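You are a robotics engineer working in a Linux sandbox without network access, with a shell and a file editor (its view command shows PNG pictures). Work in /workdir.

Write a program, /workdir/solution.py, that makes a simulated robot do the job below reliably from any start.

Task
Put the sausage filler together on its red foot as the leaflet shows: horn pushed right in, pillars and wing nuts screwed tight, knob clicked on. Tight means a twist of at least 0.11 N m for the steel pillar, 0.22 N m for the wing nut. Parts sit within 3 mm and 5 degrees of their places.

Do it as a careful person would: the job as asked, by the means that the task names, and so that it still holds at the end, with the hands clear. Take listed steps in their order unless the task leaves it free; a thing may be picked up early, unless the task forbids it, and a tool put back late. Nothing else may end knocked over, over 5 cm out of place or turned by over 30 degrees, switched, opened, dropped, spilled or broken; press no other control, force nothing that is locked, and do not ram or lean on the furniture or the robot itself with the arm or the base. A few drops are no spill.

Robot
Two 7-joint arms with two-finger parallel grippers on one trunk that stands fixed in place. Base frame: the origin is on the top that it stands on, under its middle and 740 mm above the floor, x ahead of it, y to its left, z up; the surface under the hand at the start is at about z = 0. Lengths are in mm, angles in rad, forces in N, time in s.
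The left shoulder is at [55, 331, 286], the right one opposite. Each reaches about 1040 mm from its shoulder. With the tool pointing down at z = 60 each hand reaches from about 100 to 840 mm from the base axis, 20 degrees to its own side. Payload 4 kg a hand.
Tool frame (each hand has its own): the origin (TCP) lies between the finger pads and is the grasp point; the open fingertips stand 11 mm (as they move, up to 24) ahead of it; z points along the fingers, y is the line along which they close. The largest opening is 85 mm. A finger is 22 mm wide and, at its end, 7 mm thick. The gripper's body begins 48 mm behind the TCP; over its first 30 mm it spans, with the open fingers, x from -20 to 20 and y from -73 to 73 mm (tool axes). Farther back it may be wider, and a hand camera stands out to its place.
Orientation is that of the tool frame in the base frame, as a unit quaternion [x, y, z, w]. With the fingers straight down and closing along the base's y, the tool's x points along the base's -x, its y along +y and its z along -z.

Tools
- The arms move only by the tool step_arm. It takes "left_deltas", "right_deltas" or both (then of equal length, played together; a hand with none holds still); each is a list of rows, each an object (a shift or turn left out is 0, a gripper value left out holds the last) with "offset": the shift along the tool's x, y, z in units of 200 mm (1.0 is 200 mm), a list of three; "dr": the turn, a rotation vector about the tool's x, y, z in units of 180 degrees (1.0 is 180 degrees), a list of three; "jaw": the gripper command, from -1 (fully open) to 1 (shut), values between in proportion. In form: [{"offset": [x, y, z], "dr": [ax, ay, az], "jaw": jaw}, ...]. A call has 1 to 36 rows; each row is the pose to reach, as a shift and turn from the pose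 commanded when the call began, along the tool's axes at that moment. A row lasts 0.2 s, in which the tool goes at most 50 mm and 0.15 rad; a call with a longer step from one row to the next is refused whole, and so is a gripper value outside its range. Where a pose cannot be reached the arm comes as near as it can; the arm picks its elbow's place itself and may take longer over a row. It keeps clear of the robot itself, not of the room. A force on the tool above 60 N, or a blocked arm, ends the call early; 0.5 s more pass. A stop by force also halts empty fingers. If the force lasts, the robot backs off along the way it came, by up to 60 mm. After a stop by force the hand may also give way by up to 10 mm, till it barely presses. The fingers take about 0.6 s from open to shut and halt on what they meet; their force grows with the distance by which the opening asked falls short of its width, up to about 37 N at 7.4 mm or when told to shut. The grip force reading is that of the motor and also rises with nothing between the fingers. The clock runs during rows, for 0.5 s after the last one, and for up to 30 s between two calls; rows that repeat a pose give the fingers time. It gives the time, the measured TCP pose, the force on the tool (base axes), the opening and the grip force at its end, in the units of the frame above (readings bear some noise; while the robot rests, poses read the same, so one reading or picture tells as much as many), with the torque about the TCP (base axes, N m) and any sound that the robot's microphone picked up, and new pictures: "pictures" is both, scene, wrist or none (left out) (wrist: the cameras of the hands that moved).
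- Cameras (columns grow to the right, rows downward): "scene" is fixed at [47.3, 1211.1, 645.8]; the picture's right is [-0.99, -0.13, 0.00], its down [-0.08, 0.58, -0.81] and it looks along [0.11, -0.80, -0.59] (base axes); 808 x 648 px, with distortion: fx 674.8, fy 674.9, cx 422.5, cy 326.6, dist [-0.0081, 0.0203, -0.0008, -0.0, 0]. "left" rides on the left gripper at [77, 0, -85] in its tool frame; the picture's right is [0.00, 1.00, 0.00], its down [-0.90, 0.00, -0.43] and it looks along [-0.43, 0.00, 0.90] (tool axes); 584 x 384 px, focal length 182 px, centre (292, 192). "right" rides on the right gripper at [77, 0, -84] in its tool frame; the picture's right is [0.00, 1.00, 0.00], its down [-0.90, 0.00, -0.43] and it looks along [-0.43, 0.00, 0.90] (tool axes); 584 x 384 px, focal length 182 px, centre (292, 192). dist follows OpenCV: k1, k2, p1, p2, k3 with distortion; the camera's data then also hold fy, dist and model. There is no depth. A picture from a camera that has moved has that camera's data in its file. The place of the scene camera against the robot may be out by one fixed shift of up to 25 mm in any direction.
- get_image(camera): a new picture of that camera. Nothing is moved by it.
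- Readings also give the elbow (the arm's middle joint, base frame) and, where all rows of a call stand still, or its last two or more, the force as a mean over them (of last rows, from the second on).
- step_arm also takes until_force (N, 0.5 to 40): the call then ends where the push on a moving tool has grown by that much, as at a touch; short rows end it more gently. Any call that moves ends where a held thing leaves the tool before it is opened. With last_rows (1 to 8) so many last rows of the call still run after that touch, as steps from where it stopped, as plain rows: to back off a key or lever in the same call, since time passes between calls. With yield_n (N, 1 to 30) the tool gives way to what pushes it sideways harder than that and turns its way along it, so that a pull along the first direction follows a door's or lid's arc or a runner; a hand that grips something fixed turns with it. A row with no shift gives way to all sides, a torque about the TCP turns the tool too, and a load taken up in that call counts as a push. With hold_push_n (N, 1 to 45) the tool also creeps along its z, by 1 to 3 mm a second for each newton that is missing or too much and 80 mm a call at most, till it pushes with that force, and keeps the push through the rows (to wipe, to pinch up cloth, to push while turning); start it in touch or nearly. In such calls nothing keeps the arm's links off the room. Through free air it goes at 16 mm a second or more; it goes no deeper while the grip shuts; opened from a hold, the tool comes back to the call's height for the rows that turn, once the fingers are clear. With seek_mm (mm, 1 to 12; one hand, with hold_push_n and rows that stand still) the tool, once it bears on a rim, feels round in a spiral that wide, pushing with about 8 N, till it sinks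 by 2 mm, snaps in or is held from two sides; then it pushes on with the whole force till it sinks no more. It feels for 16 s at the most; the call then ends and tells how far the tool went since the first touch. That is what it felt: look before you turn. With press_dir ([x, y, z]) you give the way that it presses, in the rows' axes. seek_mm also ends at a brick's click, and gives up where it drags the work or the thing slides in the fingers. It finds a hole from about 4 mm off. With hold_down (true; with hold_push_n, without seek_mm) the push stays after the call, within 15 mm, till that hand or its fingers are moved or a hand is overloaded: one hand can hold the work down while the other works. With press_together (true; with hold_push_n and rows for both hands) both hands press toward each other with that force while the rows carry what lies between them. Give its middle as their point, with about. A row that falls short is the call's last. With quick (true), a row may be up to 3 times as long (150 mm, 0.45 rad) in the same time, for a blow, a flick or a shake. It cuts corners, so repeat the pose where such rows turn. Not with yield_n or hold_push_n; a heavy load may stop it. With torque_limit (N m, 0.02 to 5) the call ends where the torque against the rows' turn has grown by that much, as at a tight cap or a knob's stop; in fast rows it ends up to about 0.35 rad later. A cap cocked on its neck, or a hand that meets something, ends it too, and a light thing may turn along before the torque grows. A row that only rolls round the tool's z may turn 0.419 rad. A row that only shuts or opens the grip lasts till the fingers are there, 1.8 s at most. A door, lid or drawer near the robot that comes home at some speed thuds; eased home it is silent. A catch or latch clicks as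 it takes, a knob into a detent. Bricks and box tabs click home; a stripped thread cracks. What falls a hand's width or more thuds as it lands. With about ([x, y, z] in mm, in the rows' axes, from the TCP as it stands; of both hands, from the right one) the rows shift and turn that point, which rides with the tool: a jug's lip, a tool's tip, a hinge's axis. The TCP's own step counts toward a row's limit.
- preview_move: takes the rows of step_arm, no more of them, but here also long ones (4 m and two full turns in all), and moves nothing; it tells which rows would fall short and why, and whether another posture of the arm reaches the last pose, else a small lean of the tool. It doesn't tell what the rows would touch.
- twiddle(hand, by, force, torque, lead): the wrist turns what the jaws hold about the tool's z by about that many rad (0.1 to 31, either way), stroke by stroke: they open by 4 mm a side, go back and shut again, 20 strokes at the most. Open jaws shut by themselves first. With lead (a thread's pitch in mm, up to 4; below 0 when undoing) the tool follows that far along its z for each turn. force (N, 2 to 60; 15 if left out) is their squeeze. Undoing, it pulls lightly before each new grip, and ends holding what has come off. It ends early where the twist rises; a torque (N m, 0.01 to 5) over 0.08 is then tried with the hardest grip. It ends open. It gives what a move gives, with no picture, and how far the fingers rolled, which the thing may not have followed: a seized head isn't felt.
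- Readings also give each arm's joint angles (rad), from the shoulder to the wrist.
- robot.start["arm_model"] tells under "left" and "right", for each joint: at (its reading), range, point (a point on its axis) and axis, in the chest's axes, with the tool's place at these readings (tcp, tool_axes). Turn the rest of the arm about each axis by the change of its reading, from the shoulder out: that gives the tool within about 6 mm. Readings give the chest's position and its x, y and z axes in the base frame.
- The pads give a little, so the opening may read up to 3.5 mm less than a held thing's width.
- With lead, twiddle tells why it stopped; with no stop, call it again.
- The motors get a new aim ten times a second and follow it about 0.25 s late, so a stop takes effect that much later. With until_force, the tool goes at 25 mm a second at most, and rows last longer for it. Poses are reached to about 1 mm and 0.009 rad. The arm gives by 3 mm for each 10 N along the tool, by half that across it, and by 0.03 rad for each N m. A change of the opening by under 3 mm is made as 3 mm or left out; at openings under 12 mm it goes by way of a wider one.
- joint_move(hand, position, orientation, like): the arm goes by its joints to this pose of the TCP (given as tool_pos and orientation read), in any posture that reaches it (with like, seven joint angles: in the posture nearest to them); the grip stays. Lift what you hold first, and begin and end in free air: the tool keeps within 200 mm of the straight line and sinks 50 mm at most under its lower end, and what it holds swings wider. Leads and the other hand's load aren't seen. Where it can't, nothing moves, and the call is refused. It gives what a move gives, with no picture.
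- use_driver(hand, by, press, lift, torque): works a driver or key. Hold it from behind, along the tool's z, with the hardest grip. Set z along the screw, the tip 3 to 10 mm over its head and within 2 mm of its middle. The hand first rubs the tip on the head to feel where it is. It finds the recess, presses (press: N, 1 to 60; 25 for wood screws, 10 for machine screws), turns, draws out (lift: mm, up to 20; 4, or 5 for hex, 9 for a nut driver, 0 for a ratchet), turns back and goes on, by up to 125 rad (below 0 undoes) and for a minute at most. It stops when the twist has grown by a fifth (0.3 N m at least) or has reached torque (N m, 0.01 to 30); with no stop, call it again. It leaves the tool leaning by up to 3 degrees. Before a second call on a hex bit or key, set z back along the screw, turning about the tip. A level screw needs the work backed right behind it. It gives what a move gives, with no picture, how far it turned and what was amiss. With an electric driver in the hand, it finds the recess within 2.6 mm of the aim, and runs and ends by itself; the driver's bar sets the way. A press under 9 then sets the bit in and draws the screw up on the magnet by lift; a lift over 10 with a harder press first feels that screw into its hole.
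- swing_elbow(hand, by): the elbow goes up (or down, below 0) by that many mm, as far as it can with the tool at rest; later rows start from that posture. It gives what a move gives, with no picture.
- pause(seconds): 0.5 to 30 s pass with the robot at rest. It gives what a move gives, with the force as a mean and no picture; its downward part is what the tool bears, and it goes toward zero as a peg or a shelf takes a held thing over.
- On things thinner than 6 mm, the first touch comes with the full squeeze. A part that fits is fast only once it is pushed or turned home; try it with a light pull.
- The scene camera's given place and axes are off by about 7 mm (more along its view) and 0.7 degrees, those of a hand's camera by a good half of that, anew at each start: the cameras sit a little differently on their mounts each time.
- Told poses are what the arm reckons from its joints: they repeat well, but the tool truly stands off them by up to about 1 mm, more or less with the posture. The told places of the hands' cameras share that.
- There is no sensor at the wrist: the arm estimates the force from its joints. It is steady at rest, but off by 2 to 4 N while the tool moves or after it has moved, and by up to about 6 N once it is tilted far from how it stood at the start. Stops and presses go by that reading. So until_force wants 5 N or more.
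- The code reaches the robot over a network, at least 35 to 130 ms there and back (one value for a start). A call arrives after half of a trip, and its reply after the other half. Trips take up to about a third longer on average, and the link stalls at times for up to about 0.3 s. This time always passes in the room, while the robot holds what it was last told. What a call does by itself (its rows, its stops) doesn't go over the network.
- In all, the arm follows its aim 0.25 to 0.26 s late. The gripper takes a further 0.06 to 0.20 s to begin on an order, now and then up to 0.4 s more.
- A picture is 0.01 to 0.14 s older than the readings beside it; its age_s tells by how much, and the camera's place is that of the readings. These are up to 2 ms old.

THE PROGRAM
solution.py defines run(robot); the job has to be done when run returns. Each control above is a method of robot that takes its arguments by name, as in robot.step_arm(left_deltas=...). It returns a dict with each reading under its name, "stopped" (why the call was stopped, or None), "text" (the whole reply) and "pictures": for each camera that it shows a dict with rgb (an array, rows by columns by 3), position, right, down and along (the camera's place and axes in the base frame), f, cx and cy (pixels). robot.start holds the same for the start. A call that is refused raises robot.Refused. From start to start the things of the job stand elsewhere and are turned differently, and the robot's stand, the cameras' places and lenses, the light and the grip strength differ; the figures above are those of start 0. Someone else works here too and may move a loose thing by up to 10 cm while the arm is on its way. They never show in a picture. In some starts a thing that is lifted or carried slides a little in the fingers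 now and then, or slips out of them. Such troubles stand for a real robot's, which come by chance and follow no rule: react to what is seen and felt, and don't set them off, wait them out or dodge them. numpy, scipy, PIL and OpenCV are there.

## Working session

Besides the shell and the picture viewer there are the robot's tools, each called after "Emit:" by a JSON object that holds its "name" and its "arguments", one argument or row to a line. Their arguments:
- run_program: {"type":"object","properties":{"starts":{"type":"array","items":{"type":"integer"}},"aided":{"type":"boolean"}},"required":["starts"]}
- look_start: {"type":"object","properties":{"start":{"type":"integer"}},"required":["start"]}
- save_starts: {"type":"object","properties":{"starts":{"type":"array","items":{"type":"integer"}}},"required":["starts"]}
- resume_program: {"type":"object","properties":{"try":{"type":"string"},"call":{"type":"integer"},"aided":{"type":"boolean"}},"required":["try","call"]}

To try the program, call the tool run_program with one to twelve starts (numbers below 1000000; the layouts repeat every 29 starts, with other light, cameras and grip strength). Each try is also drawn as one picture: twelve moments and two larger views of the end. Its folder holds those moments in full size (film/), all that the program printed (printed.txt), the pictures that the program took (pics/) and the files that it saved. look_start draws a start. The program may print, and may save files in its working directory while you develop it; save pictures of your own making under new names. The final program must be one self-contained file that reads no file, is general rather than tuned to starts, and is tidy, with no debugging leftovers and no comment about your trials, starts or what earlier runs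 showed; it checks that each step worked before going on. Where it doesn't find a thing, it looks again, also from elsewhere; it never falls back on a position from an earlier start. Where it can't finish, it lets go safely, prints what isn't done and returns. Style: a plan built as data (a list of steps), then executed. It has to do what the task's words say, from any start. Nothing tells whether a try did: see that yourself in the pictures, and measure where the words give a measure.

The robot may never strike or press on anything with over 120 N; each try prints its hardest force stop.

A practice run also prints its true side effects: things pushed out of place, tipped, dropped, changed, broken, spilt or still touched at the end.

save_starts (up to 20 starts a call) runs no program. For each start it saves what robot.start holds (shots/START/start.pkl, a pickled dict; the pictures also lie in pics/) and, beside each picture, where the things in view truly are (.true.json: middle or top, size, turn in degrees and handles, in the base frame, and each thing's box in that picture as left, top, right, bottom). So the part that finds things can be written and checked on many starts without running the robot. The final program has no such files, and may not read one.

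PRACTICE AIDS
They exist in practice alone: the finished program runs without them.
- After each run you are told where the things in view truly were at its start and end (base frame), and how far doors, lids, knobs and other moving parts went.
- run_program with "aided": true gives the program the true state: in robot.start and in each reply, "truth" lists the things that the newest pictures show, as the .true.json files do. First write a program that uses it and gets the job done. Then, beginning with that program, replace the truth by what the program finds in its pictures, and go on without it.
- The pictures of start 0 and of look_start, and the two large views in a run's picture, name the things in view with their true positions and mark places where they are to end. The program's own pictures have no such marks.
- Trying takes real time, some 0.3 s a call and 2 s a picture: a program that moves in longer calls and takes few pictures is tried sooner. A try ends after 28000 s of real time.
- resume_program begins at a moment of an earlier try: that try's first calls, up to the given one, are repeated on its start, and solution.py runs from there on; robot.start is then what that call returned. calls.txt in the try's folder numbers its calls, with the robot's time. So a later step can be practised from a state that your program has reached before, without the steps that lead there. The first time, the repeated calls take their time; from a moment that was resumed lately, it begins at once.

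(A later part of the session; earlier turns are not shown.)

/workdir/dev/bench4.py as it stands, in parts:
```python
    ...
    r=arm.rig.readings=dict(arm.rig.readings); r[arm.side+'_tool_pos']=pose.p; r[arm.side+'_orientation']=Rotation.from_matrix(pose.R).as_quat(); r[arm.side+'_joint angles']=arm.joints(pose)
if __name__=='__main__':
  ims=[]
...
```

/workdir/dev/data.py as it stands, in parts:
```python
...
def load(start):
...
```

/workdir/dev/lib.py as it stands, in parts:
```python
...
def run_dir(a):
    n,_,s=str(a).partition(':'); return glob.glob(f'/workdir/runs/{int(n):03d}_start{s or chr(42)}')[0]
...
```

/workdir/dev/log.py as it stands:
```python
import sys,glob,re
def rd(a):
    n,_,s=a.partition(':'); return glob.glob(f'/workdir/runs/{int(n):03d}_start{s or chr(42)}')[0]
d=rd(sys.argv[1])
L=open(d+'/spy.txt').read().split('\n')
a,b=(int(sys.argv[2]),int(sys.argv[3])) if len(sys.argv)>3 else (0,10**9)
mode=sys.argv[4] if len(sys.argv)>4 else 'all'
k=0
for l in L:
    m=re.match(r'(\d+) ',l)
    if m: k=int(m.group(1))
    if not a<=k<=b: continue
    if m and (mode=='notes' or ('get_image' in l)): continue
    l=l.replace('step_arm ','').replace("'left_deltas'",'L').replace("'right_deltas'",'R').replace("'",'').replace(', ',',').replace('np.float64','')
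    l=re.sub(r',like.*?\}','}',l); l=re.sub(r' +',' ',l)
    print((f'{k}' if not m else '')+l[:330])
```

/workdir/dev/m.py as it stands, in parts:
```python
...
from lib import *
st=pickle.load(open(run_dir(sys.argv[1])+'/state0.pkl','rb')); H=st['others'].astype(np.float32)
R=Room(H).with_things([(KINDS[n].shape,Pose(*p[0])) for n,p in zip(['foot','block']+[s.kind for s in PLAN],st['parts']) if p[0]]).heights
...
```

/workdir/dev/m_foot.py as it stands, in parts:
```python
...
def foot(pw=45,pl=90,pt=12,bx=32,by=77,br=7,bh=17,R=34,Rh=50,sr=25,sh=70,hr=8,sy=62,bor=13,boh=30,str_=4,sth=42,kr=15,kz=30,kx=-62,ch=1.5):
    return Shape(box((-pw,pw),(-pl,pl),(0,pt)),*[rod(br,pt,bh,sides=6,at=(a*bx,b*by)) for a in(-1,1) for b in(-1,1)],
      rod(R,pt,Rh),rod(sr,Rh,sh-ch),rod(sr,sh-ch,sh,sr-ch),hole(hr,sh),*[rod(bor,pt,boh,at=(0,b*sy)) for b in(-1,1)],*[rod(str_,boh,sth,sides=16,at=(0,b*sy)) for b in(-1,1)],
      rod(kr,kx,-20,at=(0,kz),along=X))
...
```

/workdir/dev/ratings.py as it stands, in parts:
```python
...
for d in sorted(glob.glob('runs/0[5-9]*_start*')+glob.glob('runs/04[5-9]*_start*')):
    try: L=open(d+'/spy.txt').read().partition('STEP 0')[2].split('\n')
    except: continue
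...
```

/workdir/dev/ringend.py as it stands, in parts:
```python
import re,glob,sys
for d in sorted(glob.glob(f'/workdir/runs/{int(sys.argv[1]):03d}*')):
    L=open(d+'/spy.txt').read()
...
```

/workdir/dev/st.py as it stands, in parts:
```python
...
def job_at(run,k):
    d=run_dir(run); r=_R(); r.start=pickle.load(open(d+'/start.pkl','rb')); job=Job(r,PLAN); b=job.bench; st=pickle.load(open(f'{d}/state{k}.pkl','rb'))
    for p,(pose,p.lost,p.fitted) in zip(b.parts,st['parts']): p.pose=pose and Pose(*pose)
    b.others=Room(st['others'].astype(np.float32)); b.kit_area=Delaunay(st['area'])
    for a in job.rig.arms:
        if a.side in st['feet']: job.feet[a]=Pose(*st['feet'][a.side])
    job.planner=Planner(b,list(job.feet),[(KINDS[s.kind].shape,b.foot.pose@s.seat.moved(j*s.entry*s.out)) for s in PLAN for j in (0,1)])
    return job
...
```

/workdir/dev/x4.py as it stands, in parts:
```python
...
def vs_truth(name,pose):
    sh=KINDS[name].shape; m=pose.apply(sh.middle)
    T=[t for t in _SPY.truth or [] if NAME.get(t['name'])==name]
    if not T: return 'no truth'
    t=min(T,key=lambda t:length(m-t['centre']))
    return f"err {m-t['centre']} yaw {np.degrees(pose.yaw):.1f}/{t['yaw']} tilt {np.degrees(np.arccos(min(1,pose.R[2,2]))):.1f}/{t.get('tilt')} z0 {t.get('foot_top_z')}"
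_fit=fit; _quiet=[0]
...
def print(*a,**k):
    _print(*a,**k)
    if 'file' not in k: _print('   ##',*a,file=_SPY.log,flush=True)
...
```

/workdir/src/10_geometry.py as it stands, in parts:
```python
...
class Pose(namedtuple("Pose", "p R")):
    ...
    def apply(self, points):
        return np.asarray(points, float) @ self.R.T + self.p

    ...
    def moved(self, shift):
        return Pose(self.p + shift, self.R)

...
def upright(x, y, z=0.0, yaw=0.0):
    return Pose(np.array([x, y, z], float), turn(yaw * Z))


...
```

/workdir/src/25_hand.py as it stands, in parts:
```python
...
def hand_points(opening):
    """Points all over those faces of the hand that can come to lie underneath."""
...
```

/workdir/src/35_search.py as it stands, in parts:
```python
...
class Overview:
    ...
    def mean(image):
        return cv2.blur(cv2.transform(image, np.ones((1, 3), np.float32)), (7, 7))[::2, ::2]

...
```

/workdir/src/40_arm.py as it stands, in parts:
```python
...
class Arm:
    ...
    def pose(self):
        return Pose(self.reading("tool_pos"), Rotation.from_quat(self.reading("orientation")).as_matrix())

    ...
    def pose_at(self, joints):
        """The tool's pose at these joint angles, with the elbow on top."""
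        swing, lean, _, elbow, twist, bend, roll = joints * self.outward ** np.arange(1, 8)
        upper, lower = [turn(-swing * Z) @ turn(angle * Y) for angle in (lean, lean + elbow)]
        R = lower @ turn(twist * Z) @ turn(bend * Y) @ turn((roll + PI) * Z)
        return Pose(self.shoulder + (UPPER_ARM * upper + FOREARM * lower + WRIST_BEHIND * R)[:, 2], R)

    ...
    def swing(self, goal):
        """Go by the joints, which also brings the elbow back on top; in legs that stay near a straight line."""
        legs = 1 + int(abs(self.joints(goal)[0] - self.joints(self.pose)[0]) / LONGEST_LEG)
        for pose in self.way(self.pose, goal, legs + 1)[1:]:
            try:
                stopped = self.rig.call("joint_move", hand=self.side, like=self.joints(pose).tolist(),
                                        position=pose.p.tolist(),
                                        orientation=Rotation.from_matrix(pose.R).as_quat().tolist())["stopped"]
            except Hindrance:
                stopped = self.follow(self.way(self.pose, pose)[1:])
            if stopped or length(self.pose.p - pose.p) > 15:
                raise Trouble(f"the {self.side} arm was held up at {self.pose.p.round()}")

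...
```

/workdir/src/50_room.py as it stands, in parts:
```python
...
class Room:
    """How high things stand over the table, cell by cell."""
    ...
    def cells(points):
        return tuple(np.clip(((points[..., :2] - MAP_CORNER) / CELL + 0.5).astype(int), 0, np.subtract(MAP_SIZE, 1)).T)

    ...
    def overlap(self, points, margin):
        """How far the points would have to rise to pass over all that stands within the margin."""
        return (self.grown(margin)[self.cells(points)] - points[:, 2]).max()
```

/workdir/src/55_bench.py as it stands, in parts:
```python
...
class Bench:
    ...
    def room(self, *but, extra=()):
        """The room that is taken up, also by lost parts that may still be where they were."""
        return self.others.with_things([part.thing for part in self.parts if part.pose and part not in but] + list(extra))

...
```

View /workdir/dev/out/m.png

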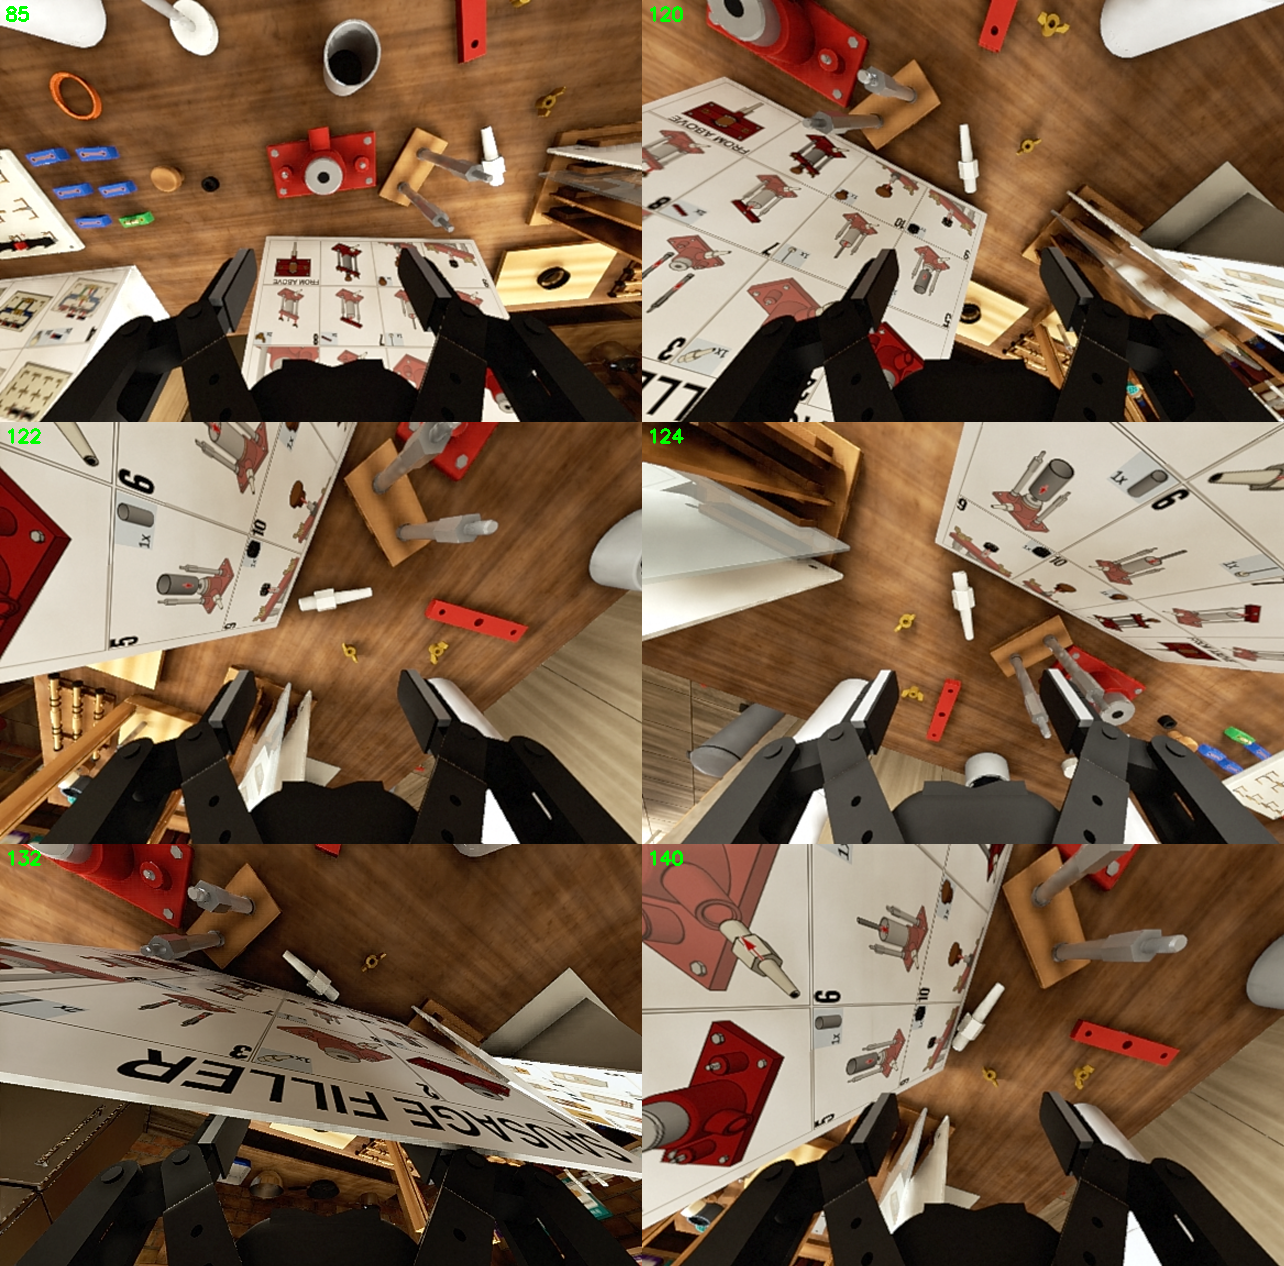

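```bash
cd /workdir; cat > dev/audit.py <<'EOF'
# clearance of all past moves from the true tall foreign things, and chart coverage of them
from st import *
import re
def tall_things(d):
    T={}
    for f in [d+'/start.pkl']+sorted(glob.glob(d+'/r00[0-9]*.pkl'))[:40]:
        for t in pickle.load(open(f,'rb')).get('truth') or []:
            if t['foot_top_z'][1]>170: T.setdefault((t['name'],round(t['centre'][0]/10),round(t['centre'][1]/10)),t)
    return list(T.values())
def true_room(T):
    pts=[]
    for t in T:
        P=upright(*t['centre'][:2],0,np.radians(t['yaw'])); a,b=t['size'][:2]; H=t['foot_top_z'][1]
        u,v=np.meshgrid(np.arange(-a/2,a/2+.1,1),np.arange(-b/2,b/2+.1,1))
        z=np.minimum(np.minimum((v+b/2)*1.732,H),(b/2-v)*8+1) if 'leaflet' in t['name'] else H+0*u
        pts.append(P.apply(np.c_[u.ravel(),v.ravel(),z.ravel()]))
    pts=np.vstack(pts); h=Room().heights; np.maximum.at(h,Room.cells(pts),pts[:,2]); return Room(h),pts
if __name__=='__main__':
  for d in sorted(glob.glob('/workdir/runs/'+sys.argv[1]+'_start*')):
    if not os.path.exists(d+'/state0.pkl'): continue
    run=d[-len(d)+14:].replace('_start',':'); job=job_at(run,0); T=tall_things(d); room,pts=true_room(T)
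    top=pts[pts[:,2]>170]; oth=job.bench.others
    if len(sys.argv)>2: oth=oth.with_shadows()
    lack=top[:,2]-oth.grown(20)[Room.cells(top)]; near=np.abs(top[:,1]-job.bench.foot.pose.p[1])<600
    last={}; worst=[]
    if len(sys.argv)<3:
      for l in open(d+'/spy.txt'):
        m=re.match(r"(\d+) [\d.]+ (\w+) \{'(?:hand': ')?(left|right).* p=\[(.*?)\].* q=(\S+)",l)
        if not m: continue
        arm=job.rig.arms[m[3]=='right']; q=np.array(m[5].split(','),float); p=np.array(m[4].split(','),float)
        if m[2]=='joint_move' and arm in last:
            q0,p0=last[arm]; e0,e1=p0-arm.pose_at(q0).p,p-arm.pose_at(q).p
            W=[arm.pose_at(q0+(q-q0)*s).moved((e0+(e1-e0)*s)) for s in np.linspace(0,1,25)]
            o=max(room.overlap(w.apply(hand_points(85)),8) for w in W); worst.append((round(float(o)),int(m[1])))
        last[arm]=q,p
    print(run,'uncharted share %.2f'%(lack[near]>20).mean(),sorted(worst)[::-1][:4],flush=True)
EOF
cd dev; python3 - <<'EOF'
from audit import *
for t in tall_things(run_dir('065:115')): print(t)
EOF
timeout 550 python3 audit.py '06[1-5]'
```

```text
{'name': 'circuit leaflet', 'centre': [568.0, -680.0, 133.0], 'size': [420.0, 193.0, 265.0], 'yaw': -90.0, 'tilt': 0, 'foot_top_z': [0.0, 265.0]}
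{'name': 'sausage filler leaflet', 'centre': [563.0, 32.0, 133.0], 'size': [420.0, 193.0, 265.0], 'yaw': -99.0, 'tilt': 0, 'foot_top_z': [0.0, 265.0]}
{'name': 'white back panel', 'centre': [332.0, 425.0, 112.0], 'size': [189.0, 4.0, 200.0], 'yaw': 90.0, 'tilt': 1, 'foot_top_z': [12.0, 212.0]}
{'name': 'clear front panel', 'centre': [372.0, 425.0, 112.0], 'size': [189.0, 4.0, 200.0], 'yaw': 90.0, 'tilt': 1, 'foot_top_z': [12.0, 212.0]}
{'name': 'notched end panel', 'centre': [412.0, 425.0, 112.0], 'size': [129.0, 4.0, 200.0], 'yaw': 90.0, 'tilt': 1, 'foot_top_z': [12.0, 212.0]}
{'name': 'notched end panel', 'centre': [452.0, 425.0, 112.0], 'size': [129.0, 4.0, 200.0], 'yaw': 90.0, 'tilt': 1, 'foot_top_z': [12.0, 212.0]}
{'name': 'biltong box frame', 'centre': [492.0, 695.0, 112.0], 'size': [220.0, 163.0, 224.0], 'yaw': 90.0, 'tilt': 0, 'foot_top_z': [0.0, 224.0]}
{'name': 'biltong box leaflet', 'centre': [202.0, 815.0, 133.0], 'size': [420.0, 193.0, 265.0], 'yaw': 90.0, 'tilt': 0, 'foot_top_z': [0.0, 265.0]}
061:100 uncharted share 0.59 [(4, 301), (-10, 113), (-26, 112), (-35, 353)]
061:97 uncharted share 0.47 [(49, 217), (-14, 1007), (-14, 931), (-14, 779)]
061:99 uncharted share 0.62 [(-1, 538), (-10, 360), (-11, 318), (-12, 297)]
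062:101 uncharted share 0.50 [(-4, 272), (-10, 352), (-12, 271), (-17, 113)]
062:104 uncharted share 0.57 [(13, 115), (-6, 72), (-8, 71), (-10, 480)]
062:132 uncharted share 0.58 [(-15, 164), (-25, 343), (-30, 105), (-35, 406)]
063:106 uncharted share 0.64 [(10, 494), (1, 304), (-4, 116), (-6, 117)]
063:107 uncharted share 0.54 [(-1, 116), (-4, 72), (-6, 71), (-20, 232)]
063:109 uncharted share 0.68 [(-67, 421), (-78, 195), (-83, 541), (-100, 39)]
064:110 uncharted share 0.50 [(-12, 269), (-24, 583), (-31, 81), (-45, 72)]
064:111 uncharted share 0.56 [(-6, 72), (-8, 71), (-11, 158), (-16, 341)]
064:112 uncharted share 0.57 [(7, 420), (-11, 580), (-22, 93), (-23, 84)]
065:113 uncharted share 0.57 [(-5, 407), (-7, 72), (-8, 698), (-8, 71)]
065:114 uncharted share 0.64 [(-18, 337), (-20, 217), (-25, 588), (-40, 218)]
065:115 uncharted share 0.54 [(1, 608), (0, 646), (0, 593), (-1, 590)]
```

```bash
cd /workdir && for a in "61:97 216 217" "62:104 114 115" "63:106 493 494" "64:112 419 420" "61:100 300 301" "62:104 70 72" "65:113 406 407"; do echo "== $a"; python3 dev/log.py $a | grep -v "#" | cut -c1-200; done; cd dev; python3 - <<'EOF'
from audit import *
for t in tall_things(run_dir('061:97')): print(t['name'],t['centre'],t['yaw'])
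EOF
```

```text
== 61:97 216 217
216 642.4 {L: 1} p=[221.0,605.7,84.3] F=[-1.7,0.2,1.2] T=[0.18,-0.2,0.02] w=3.5 g=26.7 q=-0.67,0.72,0.70,1.90,-0.51,1.14,0.27 
217 645.1 joint_move {hand: left} p=[220.4,606.1,63.6] F=[-1.0,1.6,1.1] T=[0.0,-0.19,0.11] w=3.5 g=26.5 q=-1.27,0.65,-0.02,1.97,-0.26,0.88,-0.38 
== 62:104 114 115
114 262.6 {R: 1} p=[431.8,181.4,247.0] F=[-0.1,-1.0,-0.5] T=[0.16,-0.09,-0.04] w=84.7 g=0.0 q=0.96,0.75,0.15,0.95,-0.19,1.35,0.74 
115 266.2 joint_move {hand: right} p=[659.7,-407.4,302.9] F=[-1.4,-0.5,-1.3] T=[0.02,-0.36,-0.04] w=84.7 g=0.1 q=-0.15,0.71,-0.01,0.83,-0.04,1.55,0.37 
== 63:106 493 494
493 1228.3 {L: 1} p=[153.8,-35.9,93.6] F=[-1.5,0.5,-2.2] T=[-0.12,0.14,0.28] w=37.9 g=25.7 q=0.61,0.91,-0.09,1.88,-0.85,1.20,2.78 
494 1237.5 joint_move {hand: left} p=[153.0,-35.6,91.5] F=[1.2,0.2,-0.4] T=[-0.18,0.33,0.12] w=37.9 g=25.9 q=1.62,0.70,-0.02,1.79,0.46,1.07,0.54 
== 64:112 419 420
419 1026.9 {R: 1} p=[389.7,247.0,250.8] F=[-0.9,-1.9,0.9] T=[0.34,-0.03,-0.03] w=85.1 g=0.1 q=1.01,0.75,0.06,0.97,-0.19,1.22,-2.50 
420 1031.3 joint_move {hand: right} p=[678.9,-374.2,303.2] F=[-1.3,-1.2,0.1] T=[0.58,-0.09,-0.14] w=85.1 g=0.0 q=-0.10,0.70,0.03,0.86,-0.10,1.47,-1.23 
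== 61:100 300 301
300 816.6 joint_move {hand: left} p=[637.7,78.5,280.9] F=[0.0,1.7,-2.1] T=[-0.33,0.08,-0.03] w=84.8 g=0.0 q=0.40,0.76,-0.02,0.81,0.00,1.49,0.07 
301 820.2 joint_move {hand: left} p=[288.9,-284.3,240.9] F=[0.1,0.5,-1.3] T=[-0.08,0.23,-0.03] w=84.8 g=0.2 q=1.20,0.81,-0.03,0.85,0.01,1.35,0.09 
== 62:104 70 72
71 121.9 joint_move {hand: right} p=[632.3,-356.7,291.4] F=[-0.2,1.3,0.2] T=[-0.23,-0.04,-0.09] w=85.1 g=0.1 q=0.02,0.50,0.01,1.26,0.12,1.18,0.12 
72 129.5 joint_move {hand: right} p=[312.9,166.3,262.9] F=[1.4,0.0,-0.5] T=[-0.08,0.25,0.02] w=85.1 g=0.1 q=1.11,0.63,0.02,1.11,-0.01,1.40,-2.29 
== 65:113 406 407
406 966.5 {R: 2} p=[309.7,168.8,254.0] F=[-0.1,-1.6,-0.3] T=[0.11,-0.17,-0.05] w=85.3 g=0.1 q=1.17,0.54,0.17,1.31,-0.17,1.18,-2.55 
407 971.0 joint_move {hand: right} p=[631.4,-356.1,307.1] F=[-2.7,-0.7,0.6] T=[0.02,-0.57,-0.14] w=85.3 g=0.1 q=-0.06,0.61,0.01,1.02,-0.04,1.46,-1.27 
white back panel [332.0, 825.0, 112.0] 90.0
clear front panel [372.0, 825.0, 112.0] 90.0
notched end panel [412.0, 825.0, 112.0] 90.0
notched end panel [452.0, 825.0, 112.0] 90.0
sausage filler leaflet [497.0, 435.0, 133.0] -93.0
biltong box frame [492.0, 1095.0, 112.0] 90.0
circuit leaflet [569.0, -280.0, 133.0] -90.0
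```

```bash
cd /workdir; wc -l src/*.py
```

```text
   19 src/00_head.py
  182 src/10_geometry.py
  133 src/20_parts.py
   38 src/25_hand.py
  165 src/30_vision.py
  113 src/35_search.py
  176 src/40_arm.py
   43 src/50_room.py
  120 src/55_bench.py
  156 src/60_moves.py
   72 src/65_airway.py
  441 src/70_job.py
   41 src/90_plan.py
 1699 total
```

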